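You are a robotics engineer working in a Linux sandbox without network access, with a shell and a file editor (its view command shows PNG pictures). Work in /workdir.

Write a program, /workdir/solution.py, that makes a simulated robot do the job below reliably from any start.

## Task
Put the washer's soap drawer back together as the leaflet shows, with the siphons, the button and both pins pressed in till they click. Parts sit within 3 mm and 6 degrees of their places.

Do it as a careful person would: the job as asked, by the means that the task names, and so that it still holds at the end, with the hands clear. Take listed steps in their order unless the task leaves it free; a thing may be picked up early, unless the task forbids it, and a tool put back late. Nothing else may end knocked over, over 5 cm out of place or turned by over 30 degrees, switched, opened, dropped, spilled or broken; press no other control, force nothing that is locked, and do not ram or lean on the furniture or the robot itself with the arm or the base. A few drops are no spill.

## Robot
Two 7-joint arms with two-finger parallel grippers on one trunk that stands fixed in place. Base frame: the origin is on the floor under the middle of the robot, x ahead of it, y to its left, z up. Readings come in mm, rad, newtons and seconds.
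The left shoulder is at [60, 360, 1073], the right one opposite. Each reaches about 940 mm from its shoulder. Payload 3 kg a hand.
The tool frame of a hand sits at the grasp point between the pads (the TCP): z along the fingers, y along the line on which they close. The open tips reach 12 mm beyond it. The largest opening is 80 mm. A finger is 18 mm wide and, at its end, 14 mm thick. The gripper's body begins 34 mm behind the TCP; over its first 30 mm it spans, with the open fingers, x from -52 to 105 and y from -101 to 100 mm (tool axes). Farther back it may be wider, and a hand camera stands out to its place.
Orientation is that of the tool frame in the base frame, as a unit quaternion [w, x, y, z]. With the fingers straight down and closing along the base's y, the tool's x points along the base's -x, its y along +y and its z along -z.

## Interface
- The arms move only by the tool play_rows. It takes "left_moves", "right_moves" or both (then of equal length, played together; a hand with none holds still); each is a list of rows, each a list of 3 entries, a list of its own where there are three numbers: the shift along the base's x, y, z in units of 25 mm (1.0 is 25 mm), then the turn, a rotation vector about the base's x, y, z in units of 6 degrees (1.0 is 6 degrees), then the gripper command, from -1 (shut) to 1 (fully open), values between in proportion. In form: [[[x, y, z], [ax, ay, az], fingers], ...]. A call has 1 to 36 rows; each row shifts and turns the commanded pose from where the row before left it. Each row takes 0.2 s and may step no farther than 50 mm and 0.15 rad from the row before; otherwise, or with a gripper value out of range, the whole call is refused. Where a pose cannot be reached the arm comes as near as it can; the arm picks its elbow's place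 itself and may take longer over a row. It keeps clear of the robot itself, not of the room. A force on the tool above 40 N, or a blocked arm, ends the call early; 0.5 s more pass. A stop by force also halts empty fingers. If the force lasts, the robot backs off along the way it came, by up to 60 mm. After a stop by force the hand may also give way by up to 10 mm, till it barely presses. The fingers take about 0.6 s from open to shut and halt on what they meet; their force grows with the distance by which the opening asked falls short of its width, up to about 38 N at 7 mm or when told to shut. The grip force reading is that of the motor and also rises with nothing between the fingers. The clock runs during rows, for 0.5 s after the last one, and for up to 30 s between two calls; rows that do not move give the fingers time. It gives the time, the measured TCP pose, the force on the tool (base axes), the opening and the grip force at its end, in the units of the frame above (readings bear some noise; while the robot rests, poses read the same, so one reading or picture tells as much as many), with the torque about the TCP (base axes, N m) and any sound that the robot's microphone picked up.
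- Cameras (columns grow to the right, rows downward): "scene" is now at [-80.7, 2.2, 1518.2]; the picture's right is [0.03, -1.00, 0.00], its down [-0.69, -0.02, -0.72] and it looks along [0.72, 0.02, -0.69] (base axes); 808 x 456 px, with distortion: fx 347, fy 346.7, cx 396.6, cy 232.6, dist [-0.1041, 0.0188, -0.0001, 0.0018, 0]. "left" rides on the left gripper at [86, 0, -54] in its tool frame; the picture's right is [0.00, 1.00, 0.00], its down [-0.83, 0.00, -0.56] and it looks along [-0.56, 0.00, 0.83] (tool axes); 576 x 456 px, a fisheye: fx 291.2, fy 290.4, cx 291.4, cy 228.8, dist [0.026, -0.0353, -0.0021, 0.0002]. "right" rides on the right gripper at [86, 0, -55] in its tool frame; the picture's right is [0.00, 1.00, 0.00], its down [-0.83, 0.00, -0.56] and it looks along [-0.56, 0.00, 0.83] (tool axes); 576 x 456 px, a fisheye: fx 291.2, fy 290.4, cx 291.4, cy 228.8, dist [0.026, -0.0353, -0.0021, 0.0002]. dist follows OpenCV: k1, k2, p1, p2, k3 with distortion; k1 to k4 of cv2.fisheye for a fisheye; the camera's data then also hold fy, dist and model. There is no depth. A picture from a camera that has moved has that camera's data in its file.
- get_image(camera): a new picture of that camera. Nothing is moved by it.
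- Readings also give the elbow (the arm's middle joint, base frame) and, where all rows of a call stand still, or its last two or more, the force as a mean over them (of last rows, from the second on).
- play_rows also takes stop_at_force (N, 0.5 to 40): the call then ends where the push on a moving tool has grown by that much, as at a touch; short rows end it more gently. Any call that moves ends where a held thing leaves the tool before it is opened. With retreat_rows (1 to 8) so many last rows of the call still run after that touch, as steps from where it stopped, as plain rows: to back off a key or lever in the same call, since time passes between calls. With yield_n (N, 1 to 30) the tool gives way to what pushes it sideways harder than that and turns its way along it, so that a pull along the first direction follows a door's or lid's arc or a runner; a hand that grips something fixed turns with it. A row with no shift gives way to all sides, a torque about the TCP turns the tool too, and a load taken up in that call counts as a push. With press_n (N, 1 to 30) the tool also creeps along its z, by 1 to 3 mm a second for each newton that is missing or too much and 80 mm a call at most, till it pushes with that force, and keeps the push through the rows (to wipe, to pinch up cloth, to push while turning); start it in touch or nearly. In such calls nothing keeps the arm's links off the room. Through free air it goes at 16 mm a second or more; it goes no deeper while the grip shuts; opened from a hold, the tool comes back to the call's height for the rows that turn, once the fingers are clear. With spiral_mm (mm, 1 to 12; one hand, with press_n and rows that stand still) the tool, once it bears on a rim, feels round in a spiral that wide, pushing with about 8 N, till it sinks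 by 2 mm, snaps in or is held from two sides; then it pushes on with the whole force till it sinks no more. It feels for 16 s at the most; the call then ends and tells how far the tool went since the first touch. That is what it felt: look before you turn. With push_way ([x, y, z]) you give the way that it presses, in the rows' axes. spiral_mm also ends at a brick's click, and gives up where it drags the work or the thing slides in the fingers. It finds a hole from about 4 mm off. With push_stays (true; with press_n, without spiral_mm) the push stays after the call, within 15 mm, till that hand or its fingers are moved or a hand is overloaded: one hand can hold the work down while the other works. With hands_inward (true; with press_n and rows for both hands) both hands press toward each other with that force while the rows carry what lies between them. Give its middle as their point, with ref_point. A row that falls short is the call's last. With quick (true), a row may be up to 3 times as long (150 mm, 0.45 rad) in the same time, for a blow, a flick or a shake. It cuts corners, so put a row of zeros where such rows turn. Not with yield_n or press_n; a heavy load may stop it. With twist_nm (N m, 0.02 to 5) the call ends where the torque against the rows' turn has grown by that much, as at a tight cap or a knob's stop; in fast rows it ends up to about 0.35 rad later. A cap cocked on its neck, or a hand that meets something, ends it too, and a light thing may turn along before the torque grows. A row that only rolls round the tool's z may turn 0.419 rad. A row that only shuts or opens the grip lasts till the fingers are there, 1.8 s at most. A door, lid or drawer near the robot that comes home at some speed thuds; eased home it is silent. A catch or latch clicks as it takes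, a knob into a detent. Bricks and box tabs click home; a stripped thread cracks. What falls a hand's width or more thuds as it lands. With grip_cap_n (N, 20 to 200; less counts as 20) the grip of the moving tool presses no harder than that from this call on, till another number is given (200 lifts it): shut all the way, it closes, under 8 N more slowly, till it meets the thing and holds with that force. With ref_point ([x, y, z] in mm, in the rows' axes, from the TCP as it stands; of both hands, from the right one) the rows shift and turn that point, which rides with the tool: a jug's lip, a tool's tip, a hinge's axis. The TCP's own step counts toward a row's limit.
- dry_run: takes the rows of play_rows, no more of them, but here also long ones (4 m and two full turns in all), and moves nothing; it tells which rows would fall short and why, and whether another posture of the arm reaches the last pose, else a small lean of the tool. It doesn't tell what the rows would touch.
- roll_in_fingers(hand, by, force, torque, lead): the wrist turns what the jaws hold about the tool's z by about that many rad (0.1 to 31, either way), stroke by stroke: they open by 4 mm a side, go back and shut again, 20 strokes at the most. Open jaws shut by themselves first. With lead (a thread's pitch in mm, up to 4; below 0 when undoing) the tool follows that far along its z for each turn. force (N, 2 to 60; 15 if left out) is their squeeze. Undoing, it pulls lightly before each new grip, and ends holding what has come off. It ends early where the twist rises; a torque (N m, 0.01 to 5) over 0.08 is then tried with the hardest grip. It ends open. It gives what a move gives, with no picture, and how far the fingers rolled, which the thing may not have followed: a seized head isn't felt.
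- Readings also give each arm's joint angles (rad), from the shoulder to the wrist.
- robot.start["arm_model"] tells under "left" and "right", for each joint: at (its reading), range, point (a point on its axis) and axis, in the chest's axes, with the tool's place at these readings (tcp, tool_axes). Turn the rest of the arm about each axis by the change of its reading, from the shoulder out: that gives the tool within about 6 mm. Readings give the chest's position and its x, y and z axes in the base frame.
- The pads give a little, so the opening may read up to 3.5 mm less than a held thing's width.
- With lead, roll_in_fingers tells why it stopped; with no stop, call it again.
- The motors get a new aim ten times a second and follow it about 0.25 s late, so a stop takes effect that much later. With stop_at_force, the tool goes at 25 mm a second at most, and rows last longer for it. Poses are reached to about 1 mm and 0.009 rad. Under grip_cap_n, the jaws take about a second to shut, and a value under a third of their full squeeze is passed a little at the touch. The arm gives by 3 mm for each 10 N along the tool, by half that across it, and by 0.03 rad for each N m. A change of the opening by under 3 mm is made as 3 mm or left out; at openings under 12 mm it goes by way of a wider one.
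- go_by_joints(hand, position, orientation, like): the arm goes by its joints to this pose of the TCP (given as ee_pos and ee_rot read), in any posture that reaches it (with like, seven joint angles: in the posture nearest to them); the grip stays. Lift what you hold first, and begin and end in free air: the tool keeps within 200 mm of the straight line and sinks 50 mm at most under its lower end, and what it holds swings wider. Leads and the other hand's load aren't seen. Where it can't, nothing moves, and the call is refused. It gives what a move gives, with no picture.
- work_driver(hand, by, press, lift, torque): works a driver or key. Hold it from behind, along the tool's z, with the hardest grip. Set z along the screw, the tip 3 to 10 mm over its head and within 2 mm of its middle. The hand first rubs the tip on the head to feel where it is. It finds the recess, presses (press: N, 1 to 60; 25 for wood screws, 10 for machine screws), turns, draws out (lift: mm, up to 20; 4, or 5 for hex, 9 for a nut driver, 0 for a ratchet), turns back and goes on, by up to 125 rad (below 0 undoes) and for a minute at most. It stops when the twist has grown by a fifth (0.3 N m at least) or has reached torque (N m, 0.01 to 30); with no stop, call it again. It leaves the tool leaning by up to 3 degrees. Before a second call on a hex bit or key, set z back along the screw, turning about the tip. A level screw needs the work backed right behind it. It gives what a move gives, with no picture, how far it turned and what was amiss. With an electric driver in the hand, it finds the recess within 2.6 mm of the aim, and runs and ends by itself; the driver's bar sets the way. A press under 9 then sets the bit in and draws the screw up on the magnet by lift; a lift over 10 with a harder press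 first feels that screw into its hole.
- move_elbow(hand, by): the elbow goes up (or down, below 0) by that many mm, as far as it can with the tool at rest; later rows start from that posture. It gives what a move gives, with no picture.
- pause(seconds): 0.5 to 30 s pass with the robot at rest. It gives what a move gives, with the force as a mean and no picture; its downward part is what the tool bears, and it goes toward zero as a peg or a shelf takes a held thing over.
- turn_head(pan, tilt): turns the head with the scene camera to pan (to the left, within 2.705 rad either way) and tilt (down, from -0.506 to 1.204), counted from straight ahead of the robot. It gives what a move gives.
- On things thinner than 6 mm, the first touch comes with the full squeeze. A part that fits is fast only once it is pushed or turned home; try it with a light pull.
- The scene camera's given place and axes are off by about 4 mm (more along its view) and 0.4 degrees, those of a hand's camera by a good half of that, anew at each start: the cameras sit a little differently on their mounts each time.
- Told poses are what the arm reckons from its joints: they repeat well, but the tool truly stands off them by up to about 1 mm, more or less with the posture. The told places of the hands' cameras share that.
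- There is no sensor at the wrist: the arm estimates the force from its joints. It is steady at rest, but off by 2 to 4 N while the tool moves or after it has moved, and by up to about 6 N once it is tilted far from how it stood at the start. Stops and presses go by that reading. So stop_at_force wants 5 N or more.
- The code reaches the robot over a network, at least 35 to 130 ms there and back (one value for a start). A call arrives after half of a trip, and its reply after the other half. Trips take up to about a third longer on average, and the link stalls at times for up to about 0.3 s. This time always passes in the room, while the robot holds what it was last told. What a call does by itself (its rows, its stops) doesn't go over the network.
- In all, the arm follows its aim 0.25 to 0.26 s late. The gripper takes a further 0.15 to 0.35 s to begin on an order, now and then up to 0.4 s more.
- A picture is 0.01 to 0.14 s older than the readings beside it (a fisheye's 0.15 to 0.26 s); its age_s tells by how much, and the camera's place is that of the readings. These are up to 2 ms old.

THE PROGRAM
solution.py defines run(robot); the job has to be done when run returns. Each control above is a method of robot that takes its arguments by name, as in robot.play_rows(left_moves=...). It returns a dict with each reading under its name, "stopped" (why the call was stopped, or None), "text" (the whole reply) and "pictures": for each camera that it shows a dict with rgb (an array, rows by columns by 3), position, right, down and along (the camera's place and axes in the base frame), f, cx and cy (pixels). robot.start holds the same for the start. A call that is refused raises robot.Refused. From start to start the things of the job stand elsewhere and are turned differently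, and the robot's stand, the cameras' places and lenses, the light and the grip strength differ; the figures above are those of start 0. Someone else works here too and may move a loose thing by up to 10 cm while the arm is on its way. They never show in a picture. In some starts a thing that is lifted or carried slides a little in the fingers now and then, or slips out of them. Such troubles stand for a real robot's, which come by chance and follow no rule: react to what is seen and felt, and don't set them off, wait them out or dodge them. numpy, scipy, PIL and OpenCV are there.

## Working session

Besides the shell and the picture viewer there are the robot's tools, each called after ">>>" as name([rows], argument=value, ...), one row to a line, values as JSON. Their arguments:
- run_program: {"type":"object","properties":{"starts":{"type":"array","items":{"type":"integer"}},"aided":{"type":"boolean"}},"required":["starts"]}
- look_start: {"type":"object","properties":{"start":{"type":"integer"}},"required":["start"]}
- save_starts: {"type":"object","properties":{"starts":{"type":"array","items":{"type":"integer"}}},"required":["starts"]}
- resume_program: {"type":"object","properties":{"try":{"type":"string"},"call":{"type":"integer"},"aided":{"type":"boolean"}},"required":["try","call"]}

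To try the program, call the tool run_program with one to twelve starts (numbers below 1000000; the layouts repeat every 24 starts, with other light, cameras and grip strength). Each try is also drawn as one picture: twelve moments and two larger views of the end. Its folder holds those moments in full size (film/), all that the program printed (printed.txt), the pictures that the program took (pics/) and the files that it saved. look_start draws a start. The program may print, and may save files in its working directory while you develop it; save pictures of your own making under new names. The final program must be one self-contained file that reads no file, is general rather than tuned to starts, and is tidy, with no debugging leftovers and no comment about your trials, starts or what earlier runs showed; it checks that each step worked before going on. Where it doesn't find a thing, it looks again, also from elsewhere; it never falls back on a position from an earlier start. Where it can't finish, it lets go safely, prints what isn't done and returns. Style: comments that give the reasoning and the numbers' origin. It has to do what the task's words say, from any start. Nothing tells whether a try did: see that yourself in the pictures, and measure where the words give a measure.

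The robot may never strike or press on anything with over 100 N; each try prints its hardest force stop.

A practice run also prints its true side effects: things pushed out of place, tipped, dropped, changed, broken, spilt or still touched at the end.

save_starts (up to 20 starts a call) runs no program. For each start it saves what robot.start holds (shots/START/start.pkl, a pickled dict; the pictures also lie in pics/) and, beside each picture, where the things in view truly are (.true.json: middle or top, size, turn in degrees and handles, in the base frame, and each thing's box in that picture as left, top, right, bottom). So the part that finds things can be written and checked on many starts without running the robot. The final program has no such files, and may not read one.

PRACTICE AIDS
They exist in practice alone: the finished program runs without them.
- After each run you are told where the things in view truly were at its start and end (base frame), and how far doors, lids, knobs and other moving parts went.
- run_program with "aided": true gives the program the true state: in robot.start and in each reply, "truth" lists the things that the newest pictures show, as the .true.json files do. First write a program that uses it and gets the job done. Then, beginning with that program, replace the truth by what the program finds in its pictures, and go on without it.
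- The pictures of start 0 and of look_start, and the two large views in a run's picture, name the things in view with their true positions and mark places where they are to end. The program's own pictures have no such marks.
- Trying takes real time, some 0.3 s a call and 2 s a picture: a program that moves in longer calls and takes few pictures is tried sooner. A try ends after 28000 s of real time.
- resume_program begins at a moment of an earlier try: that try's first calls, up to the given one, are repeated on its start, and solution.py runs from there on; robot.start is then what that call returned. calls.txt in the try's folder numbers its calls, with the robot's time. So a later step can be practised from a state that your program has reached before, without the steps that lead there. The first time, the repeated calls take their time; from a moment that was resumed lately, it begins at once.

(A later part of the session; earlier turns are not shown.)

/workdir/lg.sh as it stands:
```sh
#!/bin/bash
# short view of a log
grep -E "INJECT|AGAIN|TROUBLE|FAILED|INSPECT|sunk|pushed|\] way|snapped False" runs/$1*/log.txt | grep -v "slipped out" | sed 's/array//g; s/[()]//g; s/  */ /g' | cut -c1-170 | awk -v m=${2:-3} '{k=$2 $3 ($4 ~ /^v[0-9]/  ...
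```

>>> run_program(starts=[36,37,39,40,41], aided=true)

```text
start 36: the program ran to its end; ended at 997 s after 500 calls; force stops 0; side effects: none; picture: runs/026_start36/film.png
truly, at the start (base frame, mm): soap drawer body middle [797.0, 30.0, 772.0], turned 138.0 degrees; strainer middle [735.0, 294.0, 778.0], turned -113.0 degrees; gel gate middle [716.0, 248.0, 779.0], turned -113.0 degrees; prewash divider middle [755.0, 341.0, 778.0], turned -113.0 degrees; softener cup middle [562.0, 383.0, 762.0], turned 172.0 degrees; bleach cup middle [592.0, 150.0, 762.0], turned 109.0 degrees; cup cover middle [571.0, -9.0, 749.0], turned 60.0 degrees; drawer front middle [836.0, -205.0, 775.0], turned -170.0 degrees; softener siphon middle [677.0, -162.0, 751.0], turned 109.0 degrees; bleach siphon middle [741.0, -186.0, 751.0], turned -83.0 degrees; release button middle [676.0, -244.0, 751.0], turned -141.0 degrees; locking pin middle [572.0, -376.0, 748.0], turned -80.0 degrees; locking pin middle [543.0, -310.0, 748.0], turned -149.0 degrees; pin holder middle [780.0, -350.0, 752.0], turned -90.0 degrees; draining block middle [735.0, 294.0, 751.0], turned -113.0 degrees
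truly, at the end (base frame, mm): soap drawer body middle [688.0, 133.0, 772.0], turned 153.0 degrees; strainer middle [786.0, 115.0, 776.0], turned 153.0 degrees; gel gate middle [726.0, 144.0, 777.0], turned 153.0 degrees; prewash divider middle [673.0, 171.0, 777.0], turned 153.0 degrees; softener cup middle [703.0, 81.0, 766.0], turned 153.0 degrees; bleach cup middle [642.0, 113.0, 766.0], turned 152.0 degrees; cup cover middle [673.0, 97.0, 804.0], turned 153.0 degrees; drawer front middle [584.0, 185.0, 775.0], turned 153.0 degrees; softener siphon middle [703.0, 81.0, 781.0], turned 133.0 degrees; bleach siphon middle [642.0, 113.0, 781.0], turned 157.0 degrees; release button middle [762.0, 52.0, 794.0], turned -102.0 degrees; locking pin middle [634.0, 166.0, 760.0], turned 130.0 degrees; locking pin middle [579.0, 141.0, 796.0], turned -124.0 degrees
Stopped: the second pin was not found again.
Not fitted: second pin.

start 37: the program ran to its end; ended at 365 s after 181 calls; force stops 0; side effects: none; picture: runs/026_start37/film.png
truly, at the start (base frame, mm): soap drawer body middle [793.0, 130.0, 772.0], turned 59.0 degrees; strainer middle [793.0, 375.0, 778.0], turned -90.0 degrees; gel gate middle [793.0, 325.0, 779.0], turned -90.0 degrees; prewash divider middle [793.0, 425.0, 778.0], turned -90.0 degrees; softener cup middle [891.0, 386.0, 762.0], turned 100.0 degrees; bleach cup middle [685.0, 469.0, 762.0], turned 142.0 degrees; cup cover middle [591.0, 190.0, 749.0], turned -79.0 degrees; drawer front middle [733.0, -71.0, 775.0], turned -94.0 degrees; softener siphon middle [619.0, -113.0, 751.0], turned 109.0 degrees; bleach siphon middle [729.0, -139.0, 751.0], turned -1.0 degrees; release button middle [880.0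, -76.0, 751.0], turned -106.0 degrees; locking pin middle [598.0, 19.0, 748.0], turned -157.0 degrees; locking pin middle [550.0, -245.0, 748.0], turned -163.0 degrees; draining block middle [793.0, 375.0, 751.0], turned -90.0 degrees; pin holder middle [780.0, -250.0, 752.0], turned -90.0 degrees
truly, at the end (base frame, mm): soap drawer body middle [741.0, 130.0, 772.0], turned -106.0 degrees; strainer middle [742.0, 229.0, 776.0], turned 74.0 degrees; gel gate middle [723.0, 165.0, 777.0], turned 74.0 degrees; prewash divider middle [706.0, 108.0, 777.0], turned 74.0 degrees; softener cup middle [764.0, 330.0, 786.0], turned -161.0 degrees; bleach cup middle [770.0, 88.0, 766.0], turned -107.0 degrees; cup cover middle [591.0, 190.0, 749.0], turned -79.0 degrees; drawer front middle [733.0, -71.0, 775.0], turned -94.0 degrees; softener siphon middle [619.0, -113.0, 751.0], turned 109.0 degrees; bleach siphon middle [729.0, -139.0, 751.0], turned -1.0 degrees; release button middle [880.0, -76.0, 751.0], turned -106.0 degrees; locking pin middle [598.0, 19.0, 748.0], turned -157.0 degrees; locking pin middle [550.0, -245.0, 748.0], turned -163.0 degrees
Stopped: the softener cup was not found again.
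Not fitted: softener cup, bleach siphon, softener siphon, cover, button, front, first pin, second pin.

start 39: the program ran to its end; ended at 1005 s after 529 calls; force stops 0; side effects: none; picture: runs/026_start39/film.png
truly, at the start (base frame, mm): soap drawer body middle [728.0, 112.0, 772.0], turned 106.0 degrees; strainer middle [766.0, 354.0, 778.0], turned -59.0 degrees; gel gate middle [792.0, 311.0, 779.0], turned -59.0 degrees; prewash divider middle [741.0, 397.0, 778.0], turned -59.0 degrees; softener cup middle [483.0, 297.0, 762.0], turned -119.0 degrees; bleach cup middle [507.0, 482.0, 762.0], turned 77.0 degrees; cup cover middle [513.0, 138.0, 749.0], turned -93.0 degrees; drawer front middle [725.0, -137.0, 775.0], turned 176.0 degrees; softener siphon middle [590.0, -88.0, 751.0], turned 112.0 degrees; bleach siphon middle [520.0, 3.0, 751.0], turned 141.0 degrees; release button middle [648.0, -308.0, 751.0], turned -32.0 degrees; locking pin middle [484.0, -172.0, 748.0], turned -114.0 degrees; locking pin middle [661.0, -70.0, 748.0], turned -106.0 degrees; pin holder middle [680.0, -250.0, 752.0], turned -90.0 degrees; draining block middle [766.0, 354.0, 751.0], turned -59.0 degrees
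truly, at the end (base frame, mm): soap drawer body middle [665.0, 174.0, 772.0], turned -74.0 degrees; strainer middle [612.0, 258.0, 776.0], turned -74.0 degrees; gel gate middle [631.0, 194.0, 777.0], turned -74.0 degrees; prewash divider middle [647.0, 136.0, 777.0], turned -74.0 degrees; softener cup middle [692.0, 219.0, 766.0], turned -74.0 degrees; bleach cup middle [712.0, 153.0, 766.0], turned -74.0 degrees; cup cover middle [702.0, 187.0, 804.0], turned -74.0 degrees; drawer front middle [698.0, 62.0, 775.0], turned -74.0 degrees; softener siphon middle [692.0, 219.0, 781.0], turned -76.0 degrees; bleach siphon middle [712.0, 153.0, 781.0], turned 88.0 degrees; release button middle [674.0, 283.0, 794.0], turned -151.0 degrees; locking pin middle [734.0, 88.0, 796.0], turned -154.0 degrees; locking pin middle [653.0, 65.0, 795.0], turned -145.0 degrees
All parts were fitted.

start 40: the program ran to its end; ended at 1204 s after 554 calls; force stops 0; side effects: none; picture: runs/026_start40/film.png
truly, at the start (base frame, mm): soap drawer body middle [780.0, 63.0, 772.0], turned -156.0 degrees; strainer middle [610.0, 415.0, 778.0], turned -86.0 degrees; gel gate middle [613.0, 365.0, 779.0], turned -86.0 degrees; prewash divider middle [607.0, 465.0, 778.0], turned -86.0 degrees; softener cup middle [509.0, 379.0, 762.0], turned -98.0 degrees; bleach cup middle [688.0, 578.0, 762.0], turned 17.0 degrees; cup cover middle [541.0, 59.0, 749.0], turned -52.0 degrees; drawer front middle [570.0, -160.0, 775.0], turned 10.0 degrees; softener siphon middle [833.0, -104.0, 751.0], turned 75.0 degrees; bleach siphon middle [590.0, -284.0, 751.0], turned 165.0 degrees; release button middle [772.0, -191.0, 751.0], turned 70.0 degrees; locking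 pin middle [762.0, -111.0, 748.0], turned -8.0 degrees; locking pin middle [651.0, -194.0, 748.0], turned -91.0 degrees; pin holder middle [730.0, -250.0, 752.0], turned -90.0 degrees; draining block middle [610.0, 415.0, 751.0], turned -86.0 degrees
truly, at the end (base frame, mm): soap drawer body middle [728.0, 139.0, 772.0], turned 99.0 degrees; strainer middle [770.0, 49.0, 776.0], turned 99.0 degrees; gel gate middle [760.0, 115.0, 777.0], turned 99.0 degrees; prewash divider middle [750.0, 174.0, 777.0], turned 99.0 degrees; softener cup middle [695.0, 97.0, 766.0], turned -81.0 degrees; bleach cup middle [684.0, 166.0, 766.0], turned -81.0 degrees; cup cover middle [691.0, 131.0, 804.0], turned 99.0 degrees; drawer front middle [635.0, 78.0, 765.0], turned -173.0 degrees; softener siphon middle [695.0, 97.0, 781.0], turned 108.0 degrees; bleach siphon middle [684.0, 166.0, 781.0], turned 108.0 degrees; release button middle [706.0, 32.0, 794.0], turned 160.0 degrees; locking pin middle [768.0, -84.0, 748.0], turned 5.0 degrees; locking pin middle [651.0, -194.0, 748.0], turned -91.0 degrees; draining block middle [610.0, 415.0, 751.0], turned -86.0 degrees
Stopped: no place was found for the body that both hands can work at.
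Not fitted: front, first pin, second pin.

start 41: the program ran to its end; ended at 1024 s after 523 calls; force stops 0; side effects: none; picture: runs/026_start41/film.png
truly, at the start (base frame, mm): soap drawer body middle [738.0, 53.0, 772.0], turned -11.0 degrees; strainer middle [810.0, 254.0, 778.0], turned -67.0 degrees; gel gate middle [829.0, 208.0, 779.0], turned -67.0 degrees; prewash divider middle [790.0, 300.0, 778.0], turned -67.0 degrees; softener cup middle [522.0, 142.0, 762.0], turned 80.0 degrees; bleach cup middle [676.0, 347.0, 762.0], turned -88.0 degrees; cup cover middle [522.0, -37.0, 749.0], turned -76.0 degrees; drawer front middle [838.0, -165.0, 775.0], turned 2.0 degrees; softener siphon middle [765.0, -116.0, 751.0], turned -105.0 degrees; bleach siphon middle [583.0, -191.0, 751.0], turned 110.0 degrees; release button middle [693.0, -80.0, 751.0], turned -24.0 degrees; locking pin middle [647.0, -257.0, 748.0], turned -113.0 degrees; locking pin middle [823.0, -472.0, 748.0], turned 176.0 degrees; draining block middle [810.0, 254.0, 751.0], turned -67.0 degrees; pin holder middle [730.0, -400.0, 752.0], turned -90.0 degrees
truly, at the end (base frame, mm): soap drawer body middle [675.0, 130.0, 772.0], turned -71.0 degrees; strainer middle [619.0, 211.0, 776.0], turned -71.0 degrees; gel gate middle [640.0, 148.0, 777.0], turned -71.0 degrees; prewash divider middle [659.0, 91.0, 777.0], turned -71.0 degrees; softener cup middle [700.0, 176.0, 766.0], turned -71.0 degrees; bleach cup middle [723.0, 111.0, 766.0], turned 109.0 degrees; cup cover middle [712.0, 143.0, 804.0], turned 109.0 degrees; drawer front middle [713.0, 19.0, 775.0], turned -71.0 degrees; softener siphon middle [700.0, 176.0, 781.0], turned -42.0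 degrees; bleach siphon middle [723.0, 111.0, 781.0], turned -26.0 degrees; release button middle [679.0, 239.0, 794.0], turned -158.0 degrees; locking pin middle [668.0, 20.0, 796.0], turned -146.0 degrees; locking pin middle [747.0, 47.0, 796.0], turned -170.0 degrees
All parts were fitted.
```

```bash
cd /workdir; for s in 36 37 39 40 41; do echo "--- $s"; ./lg.sh 026_start$s 2 | grep -vE "INSPECT|FAILED" | cut -c1-135; done
```

```text
--- 36
[102] INJECT drop strainer [784.3 114.9 836.4]
[111] sunk strainer
[227] INJECT drop softener siphon [641.6 -52.6 824.9]
[237] AGAIN softener siphon v043 0.95 [634.1 -57.7 751.9] tilt 85 in body [-36. 195.2 11.9] true [[635., -58., 750.], 86]
[283] INJECT drop cover [662.1 90.5 839.1]
[292] AGAIN cover v055 0.95 [623.6 45.6 749.4] tilt 0 in body [ 20.5 107.8 9.4] true [[624., 46., 749.], 0]
[292] way cover left seat w12 o28 lean10 [ 0. 0. 20.4] [-0. -0.2 -1. ]
[381] INJECT drop front [590.4 182.2 830.8]
[393] sunk front
[402] INJECT drop first pin [ 543.9 -310.2 769.2]
[411] AGAIN first pin v080 0.75 [ 542.6 -309.3 749.3] tilt 92 in body [-66.5 459.9 9.3] true [[ 572., -376., 748.], 92, [ 543., -309., 
[472] INJECT drop second pin [613.6 178.9 845.6]
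[481] AGAIN second pin v094 0.31 [740.2 131.7 823. ] tilt 173 in body [-41.9 -23.4 83. ] true [[634., 166., 760.], 180, [579., 141., 79
--- 37
[42] INJECT drop divider [792.6 426.8 799.3]
[52] AGAIN divider v005 0.80 [791.7 425.2 778.1] tilt 1 in body [-295.7 -32.1 38.1] true [[792., 425., 779.], 0]
[142] INJECT drop softener cup [731.6 390.6 818.5]
[151] AGAIN softener cup v030 0.29 [769.8 336.7 760.9] tilt 180 in body [-201.8 -30.3 20.9] true [[764., 330., 786.], 88]
[180] AGAIN softener cup v034 0.34 [762.6 329. 790.4] tilt 91 in body [-192.4 -35. 50.4] true [[764., 330., 786.], 88]
--- 39
[62] INJECT drop gate [791.6 311.1 798.1]
[71] AGAIN gate v010 0.88 [791.1 311.3 778.5] tilt 0 in body [-94.8 157.3 38.5] true [[791., 311., 779.], 0]
[121] INJECT drop bleach cup [712.7 155. 852.1]
[130] AGAIN bleach cup v025 0.87 [693.6 220.1 802.4] tilt 42 in body [-32.2 38.7 62.4] true [[693., 220., 802.], 42]
[130] way bleach cup right pinch w63 o75 lean45 [ 0. 22.1 31.6] [-0. -1. -0.1]
[208] INJECT drop bleach siphon [540. -16.3 981.4]
[220] AGAIN bleach siphon v045 0.00 true [[ 569., -223., 750.], 86]
[247] AGAIN bleach siphon v049 0.92 [ 569.2 -223.4 751. ] tilt 87 in body [ 360.8 -202. 11. ] true [[ 569., -223., 750.], 86]
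[333] INJECT drop cover [512.9 139.4 769.6]
[342] AGAIN cover v068 0.91 [513.3 139.1 749.5] tilt 0 in body [ -3.3 -156. 9.5] true [[513., 139., 749.], 0]
[500] INJECT drop second pin [654.7 66.2 824.1]
[510] sunk second pin
[519] pushed second pin 0.35390674826794566 True
--- 40
[103] INJECT drop bleach cup [687.9 578. 781.9]
[112] AGAIN bleach cup v020 0.78 [682.3 574.2 762.4] tilt 0 in body [439.5 -20.7 22.4] true [[683., 575., 762.], 0]
[142] INJECT drop softener cup [664.2 142.8 841.4]
[151] AGAIN softener cup v031 0.82 [617.1 157.2 761.7] tilt 0 in body [ 37.4 105.6 21.7] true [[617., 157., 762.], 0]
[221] INJECT drop bleach siphon [631.6 166.4 837.7]
[230] AGAIN bleach siphon v049 0.90 [574.9 139.5 750.4] tilt 86 in body [ 26. 149.2 10.4] true [[575., 140., 750.], 87]
[281] INJECT drop softener siphon [ 833.3 -103.7 770.6]
[290] AGAIN softener siphon v061 0.93 [833. -94.4 749.1] tilt 85 in body [-244.1 -70.5 9.1] true [[833., -95., 750.], 86]
[308] AGAIN softener siphon v066 0.95 [839.8 -83.8 749.2] tilt 86 in body [-234.7 -78.8 9.2] true [[840., -84., 750.], 87]
[391] INJECT drop button [ 714.9 -112.2 789.5]
[400] AGAIN button v086 0.75 [ 764.5 -141.1 753.5] tilt 180 in body [-279.2 5.4 13.5] true [[ 765., -141., 754.], 180]
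[400] way button right pinch w8 o20 lean0 [-0. 0. 3.5] [ 0. -0. 1.]
[448] INJECT drop front [674.3 150.3 865. ]
[457] AGAIN front v099 0.63 [631.7 75.5 770.7] tilt 113 in body [-44.3 104. 30.7] true [[629., 76., 765.], 117]
[457] way front right pinch w56 o68 lean-15 [-12.1 0. 34.6] [0.8 0. 0.6]
[467] TROUBLE the fingers closed to 51.5 mm on the front, not 56
[478] AGAIN front v104 0.65 [631.4 78.5 770.6] tilt 62 in body [-41.3 103.8 30.6] true [[628., 78., 765.], 117]
[478] way front left pinch w56 o68 lean15 [-14.9 0. 22.2] [ 0.7 0. -0.7]
[484] TROUBLE the fingers met something on the way down to the front
[492] way front right pinch w56 o68 lean0 [-11.8 -0. 13.1] [0.9 0. 0.4]
[502] TROUBLE the fingers closed to 51.5 mm on the front, not 56
--- 41
[42] INJECT drop divider [789.7 300.6 798.7]
[51] AGAIN divider v005 0.81 [790.2 301. 777.9] tilt 0 in body [-117.9 162.9 37.9] true [[790., 301., 779.], 0]
[120] INJECT drop bleach cup [674.2 348.2 782.2]
[129] AGAIN bleach cup v025 0.78 [675.2 341. 761.3] tilt 0 in body [-192.6 68.3 21.3] true [[675., 341., 762.], 0]
[150] TROUBLE the bleach cup is not to be seen in its place
[158] sunk bleach cup
[189] INJECT drop bleach siphon [ 599.7 -156.2 820.2]
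[198] AGAIN bleach siphon v040 0.96 [ 619.3 -118.3 752.2] tilt 86 in body [ 222.8 -135.1 12.2] true [[ 619., -119., 750.], 87]
[246] INJECT drop softener siphon [ 584. -282.2 785.9]
[255] AGAIN softener siphon v052 0.98 [ 600.6 -258.4 751.9] tilt 87 in body [ 349.2 -198.3 11.9] true [[ 600., -259., 750.], 87]
[314] INJECT drop cover [523.3 -35.7 769.7]
[326] AGAIN cover v067 0.92 [521.9 -36. 749.6] tilt 0 in body [ 112.6 -200.4 9.6] true [[522., -37., 749.], 0]
[399] INJECT drop front [759. -47.1 832. ]
[408] AGAIN front v084 0.78 [784.8 -83.8 776.4] tilt 0 in body [244.2 31.4 36.4] true [[792., -87., 775.], 0]
```

```bash
cd /workdir && cat mk.sh && wc -l src/*.py && cat src/a_math.py src/b_shapes.py
```

```text
#!/bin/bash
cat src/*.py x_common.py "$@" > solution.py
   90 src/a_math.py
  145 src/b_shapes.py
  365 src/c_view.py
  160 src/c_wiew_seek.py
  190 src/d_arm.py
  186 src/e_grips.py
  303 src/f_plan.py
  481 src/g_job.py
   16 src/h_run.py
 1936 total
import contextlib
import copy
import functools
import itertools
from collections import namedtuple

import cv2
import numpy as np
from scipy import ndimage
from scipy.spatial import ConvexHull
from scipy.spatial.transform import Rotation

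# ------------------------------------------------------------------ geometry
# Lengths are mm, angles degrees unless said otherwise. A pose is a 4 x 4 matrix.

X, Y, Z = np.eye(3)


def unit(v):
    return v / np.maximum(np.linalg.norm(v, axis=-1, keepdims=True), 1e-9)


def dot(a, b):
    return (a * b).sum(-1)


def shift(x=0., y=0., z=0.):
    T = np.eye(4)
    T[:3, 3] = x, y, z
    return T


def turn(axis, degrees):
    T = np.eye(4)
    T[:3, :3] = Rotation.from_rotvec(np.radians(degrees) * np.asarray(axis)).as_matrix()
    return T


def nudge(d):
    """The pose made of a shift d[:3] and a rotation vector d[3:] in degrees."""
    return shift(*d[:3]) @ turn(np.asarray(d[3:6]), 1.)


def offset(T):
    """The inverse of nudge."""
    return np.r_[T[:3, 3], np.degrees(Rotation.from_matrix(T[:3, :3]).as_rotvec())]


def inverse(T):
    return np.linalg.inv(T)


def apply(T, points):
    return np.asarray(points, float) @ T[:3, :3].T + T[:3, 3]


def heading(v):
    return np.degrees(np.arctan2(v[1], v[0]))


def angle(a, b):
    return np.degrees(np.arccos(np.clip(dot(unit(a), unit(b)), -1, 1)))


def apart(A, B):
    return np.linalg.norm(A[:3, 3] - B[:3, 3])


def twisted(A, B):
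    return np.linalg.norm(offset(inverse(A) @ B)[3:])


def swing(a, b):
    """The rotation vector that turns the direction a into b the short way."""
    return unit(np.cross(a, b)) * angle(a, b)


def about(point, T):
    """The turn T made about this point."""
    return shift(*point) @ T @ shift(*-np.asarray(point))


def up(T, mm):
    return shift(z=mm) @ T


def drawn_back(T, mm):
    return T @ shift(z=-mm)


# -------------------------------------------------------------------- shapes
# The sizes were measured in close pictures of the parts. Each shape has its origin in the
# middle of its underside and z up, as it stands in the finished drawer.

def corners(box, radius=0.):
    """The corners of a box (x0, x1, y0, y1, z0, z1), rounded off with this radius."""
    b = np.reshape(box, (3, 2)).astype(float)
    points = np.array(list(itertools.product(*(b + [radius, -radius]))))
    if not radius:
        return points
    ways = unit(np.array([w for w in itertools.product((0., 1.), repeat=3) if any(w)]))
    return np.vstack([p + radius * ways * np.sign(p - b.mean(1)) for p in points])


def circle(x, y, z, radius, n=24):
    a = np.arange(n) * 2 * np.pi / n
    return np.c_[x + radius * np.cos(a), y + radius * np.sin(a), np.full(n, float(z))]


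def turned(*profile):
    """A convex turned piece from (radius, height) pairs."""
    return np.vstack([circle(0, 0, z, r) for r, z in profile])


def outline(z, *points):
    return np.array([(x, y, z) for x, y in points + points[:1]], float)


def window(x0, x1, y0, y1, z):
    return outline(z, (x0, y0), (x0, y1), (x1, y1), (x1, y0))


def hole(x, y, z, radius):
    return circle(x, y, z, radius, 16)[np.arange(0, -17, -1)]


class Shape:
    """boxes: what it hides and what a hand would hit. walls: the same with its hollows left open.
    pieces: convex point sets that give its silhouette. rims: further edges, with the bright or
    coloured face on their left. rests: how it usually lies on the bench. repeat: the turn after
    which it looks the same."""

    def __init__(self, kind, colour, boxes, pieces=None, rims=(), rests=(np.eye(4),), repeat=360, walls=None):
        self.kind, self.colour, self.rims, self.repeat = kind, colour, rims, repeat
        self.boxes, self.walls = (np.array(b, float).reshape(-1, 3, 2) for b in (boxes, walls or boxes))
        self.pieces = [corners(b) for b in boxes] if pieces is None else pieces
        self.solid = self.pieces if kind in ('peg', 'cup') else [corners(b) for b in boxes]
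        self.points = np.vstack(self.pieces or rims)
        self.middle = (self.points.min(0) + self.points.max(0)) / 2
        self.radius = np.linalg.norm(self.points - self.middle, axis=1).max()
        self.rests = [self.grounded(R @ shift(*-self.middle), 0) for R in rests]

    def grounded(self, T, level):
        """The pose T raised or lowered till the shape touches that level."""
        return shift(z=level - apply(T, self.points)[:, 2].min()) @ T


def plate_shape(colour, shoulder, tab, top):
    return Shape('plate', colour, [(-1.5, 1.5, -37, 37, 0, shoulder), (-1.5, 1.5, -tab, tab, shoulder, top)])


def cup_shape(colour):
    """A beaded rim on a wall that tapers toward the foot."""
    ring = lambda x, y, z, r: [c + np.sign(c) * (x - r, y - r, 0) for c in circle(1e-6, 1e-6, z, r, 16)]
    return Shape('cup', colour, [(-31, 31, -25, 25, 0, 44)],
                 [np.array(ring(30.6, 24.2, 44, 1.5) + ring(31.2, 24.8, 43.4, 1.5) + ring(31.2, 24.8, 42.5, 1.5)),
                  np.array(ring(31.6, 25.4, 43, 4.3) + ring(29.8, 24, 0, 4.3))], repeat=180,
                 walls=[(-31, 31, -25, 25, 0, 2), (-5, 5, -5, 5, 0, 39), (-31, 31, -25, -22, 0, 44),
                        (-31, 31, 22, 25, 0, 44), (-31, -28, -25, 25, 0, 44), (28, 31, -25, 25, 0, 44)])


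def peg_shape(colour, shank, head, lean):
    """shank and head are profiles for turned; lean is how it lies on its side."""
    (r, length), (R, top) = max(shank), (max(head)[0], head[-1][1])
    return Shape('peg', colour, [(-r, r, -r, r, 0, length), (-R, R, -R, R, length, top)],
                 [turned(*shank, (r, length + 2)), turned(*head)], rests=[turn(Y, lean)])


def siphon_shape(colour):
    return peg_shape(colour, [(8.5, 0), (9, .6), (9, 40)], [(9, 40), (11.5, 42.4), (11.5, 52.6), (10.1, 54)], 86.5)


PIN = peg_shape('black', [(1.7, 0), (3, 2.5), (3, 20)], [(8, 20.1), (8, 31.8), (6.8, 33)], 92)
RIM = 55                        # height of the body's top
BODY = np.array([115, 68, RIM])  # its corner
GROOVES = 35, -25, -92          # where the plates stand along it
SLOTS = -50, 0, 50              # where they stand along the draining block
SHAPES = {
    # An A3 sheet that leans back and faces the robot; only its foot shows against the bench.
    'leaflet': Shape('stand', 'white', [(0, 60, -210, 210, 0, 297)], [],
                     [np.array([(0, 210, 100), (0, 210, 0), (0, -210, 0), (0, -210, 100.)])],
                     [turn(Z, -40) @ turn(Y, 27)], repeat=80),
    'body': Shape(
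        'body', 'white', [(-115, 115, -68, 68, 0, RIM), (115, 122, -20, 20, 0, 50)], None,
        [outline(RIM, (115, -68), (115, 68), (-115, 68), (-115, 10), (95, 10), (95, -65), (-115, -65), (-115, -68)),
         window(-64, 0, 13, 65, RIM), window(4, 68, 13, 65, RIM),
         hole(-98.5, 39, RIM, 4.6), hole(105, 42, RIM, 3.7), hole(105, -42, RIM, 3.7)],
        walls=[(-115, 115, -68, 68, 0, 4), (95, 115, -68, 68, 0, RIM), (115, 122, -20, 20, 0, 50),
               (-115, -112, -68, 10, 0, 39),                                                # low rear wall
               *((-115, 95, y, y + 3, 0, RIM) for y in (-68, 10, 65)),                      # long walls
               *((x0, x1, 10, 68, 0, RIM) for x0, x1 in ((-115, -64), (0, 4), (68, 95))),   # round the cups' bays
               *((x - 5, x + 5, y, y + 4, 0, RIM) for x in GROOVES for y in (-65, 6)),      # ribs
               *((x - 3, x + 3, 36, 42, 0, 64) for x in (-76, 80))]),                       # studs
    'front': Shape(
        'front', 'white', [(3, 11, -76, 76, 0, 70), (-24, 3, -55, 55, 55, 58), (11, 25, -46, 46, 22, 40),
                           (-5, 3, -28, 28, 0, 55)],
        [corners((3, 10.7, -76, 76, 0, 70), 2), corners((-24, 4, -55, 55, 56, 58))],
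        [hole(-15.5, 42, 58, 4), hole(-15.5, -42, 58, 4)]),
    'draining block': Shape('stand', 'wood', [(-75, 75, -45, 45, 0, 22)], repeat=180),
    'pin holder': Shape('stand', 'wood', [(-22, 22, -68, 68, 0, 24)], repeat=180),
    'divider': plate_shape('green', 50, 22, 65),
    'gate': plate_shape('blue', 46, 16, 66),
    'strainer': plate_shape('grey', 50, 13, 64),
    'bleach cup': cup_shape('yellow'),
    'softener cup': cup_shape('pink'),
    'cover': Shape(
        'cover', 'teal', [(-86, 86, 20, 27, 0, 3), (-86, 86, -27, -20, 0, 3), (66, 86, -27, 27, 0, 3),
                          (-86, -66, -27, 27, 0, 3), (-6, 6, -20, 20, 0, 18)], None,
        [hole(78, 0, 3, 3.7), hole(-78, 0, 3, 3.7)], repeat=180),
    'bleach siphon': siphon_shape('yellow'),
    'softener siphon': siphon_shape('pink'),
    'button': peg_shape('red', [(2.3, 0), (4, 2.5), (4, 16)], [(11, 16.1), (11, 27.7), (9.7, 29)], 91),
    'first pin': PIN,
    'second pin': PIN,
}


def hand_boxes(opening):
    """The gripper in its tool frame: fingers, body, the box on its back, camera, wrist."""
    g = opening / 2
    boxes = [(-9, 9, g, g + 14.5, -6, 12), (-10, 10, g + 8, g + 21, -14, -6), (-11, 11, g + 12, g + 27, -34, -14)]
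    boxes += [(x0, x1, -y1, -y0, z0, z1) for x0, x1, y0, y1, z0, z1 in boxes]
    return np.array(boxes + [(-23, 23, -101, 101, -50, -34), (-32, 32, -104, 104, -110, -50),
                             (-52, -23, -21, 21, -92, -48), (72, 106, -13, 13, -78, -45),
                             (23, 72, -6, 6, -100, -68), (-55, 55, -55, 55, -250, -100)], float).reshape(-1, 3, 2)


def pad_shape(opening):
    """The edges of the two black finger pads as the hand's own camera sees them."""
    g = opening / 2
    lines = [np.array([(9, g + .5, 9.5), (9, g + 9.3, 9.5), (9, g + 9.3, -5.5)]),
             np.array([(8, g + 8, -5.5), (-9, g + 8, -5.5), (-9, g + 1, -5.5)])]
    return Shape('pads', 'dark', [], [], [l[::-1] for l in lines] + [l * [1, -1, 1] for l in lines])
```

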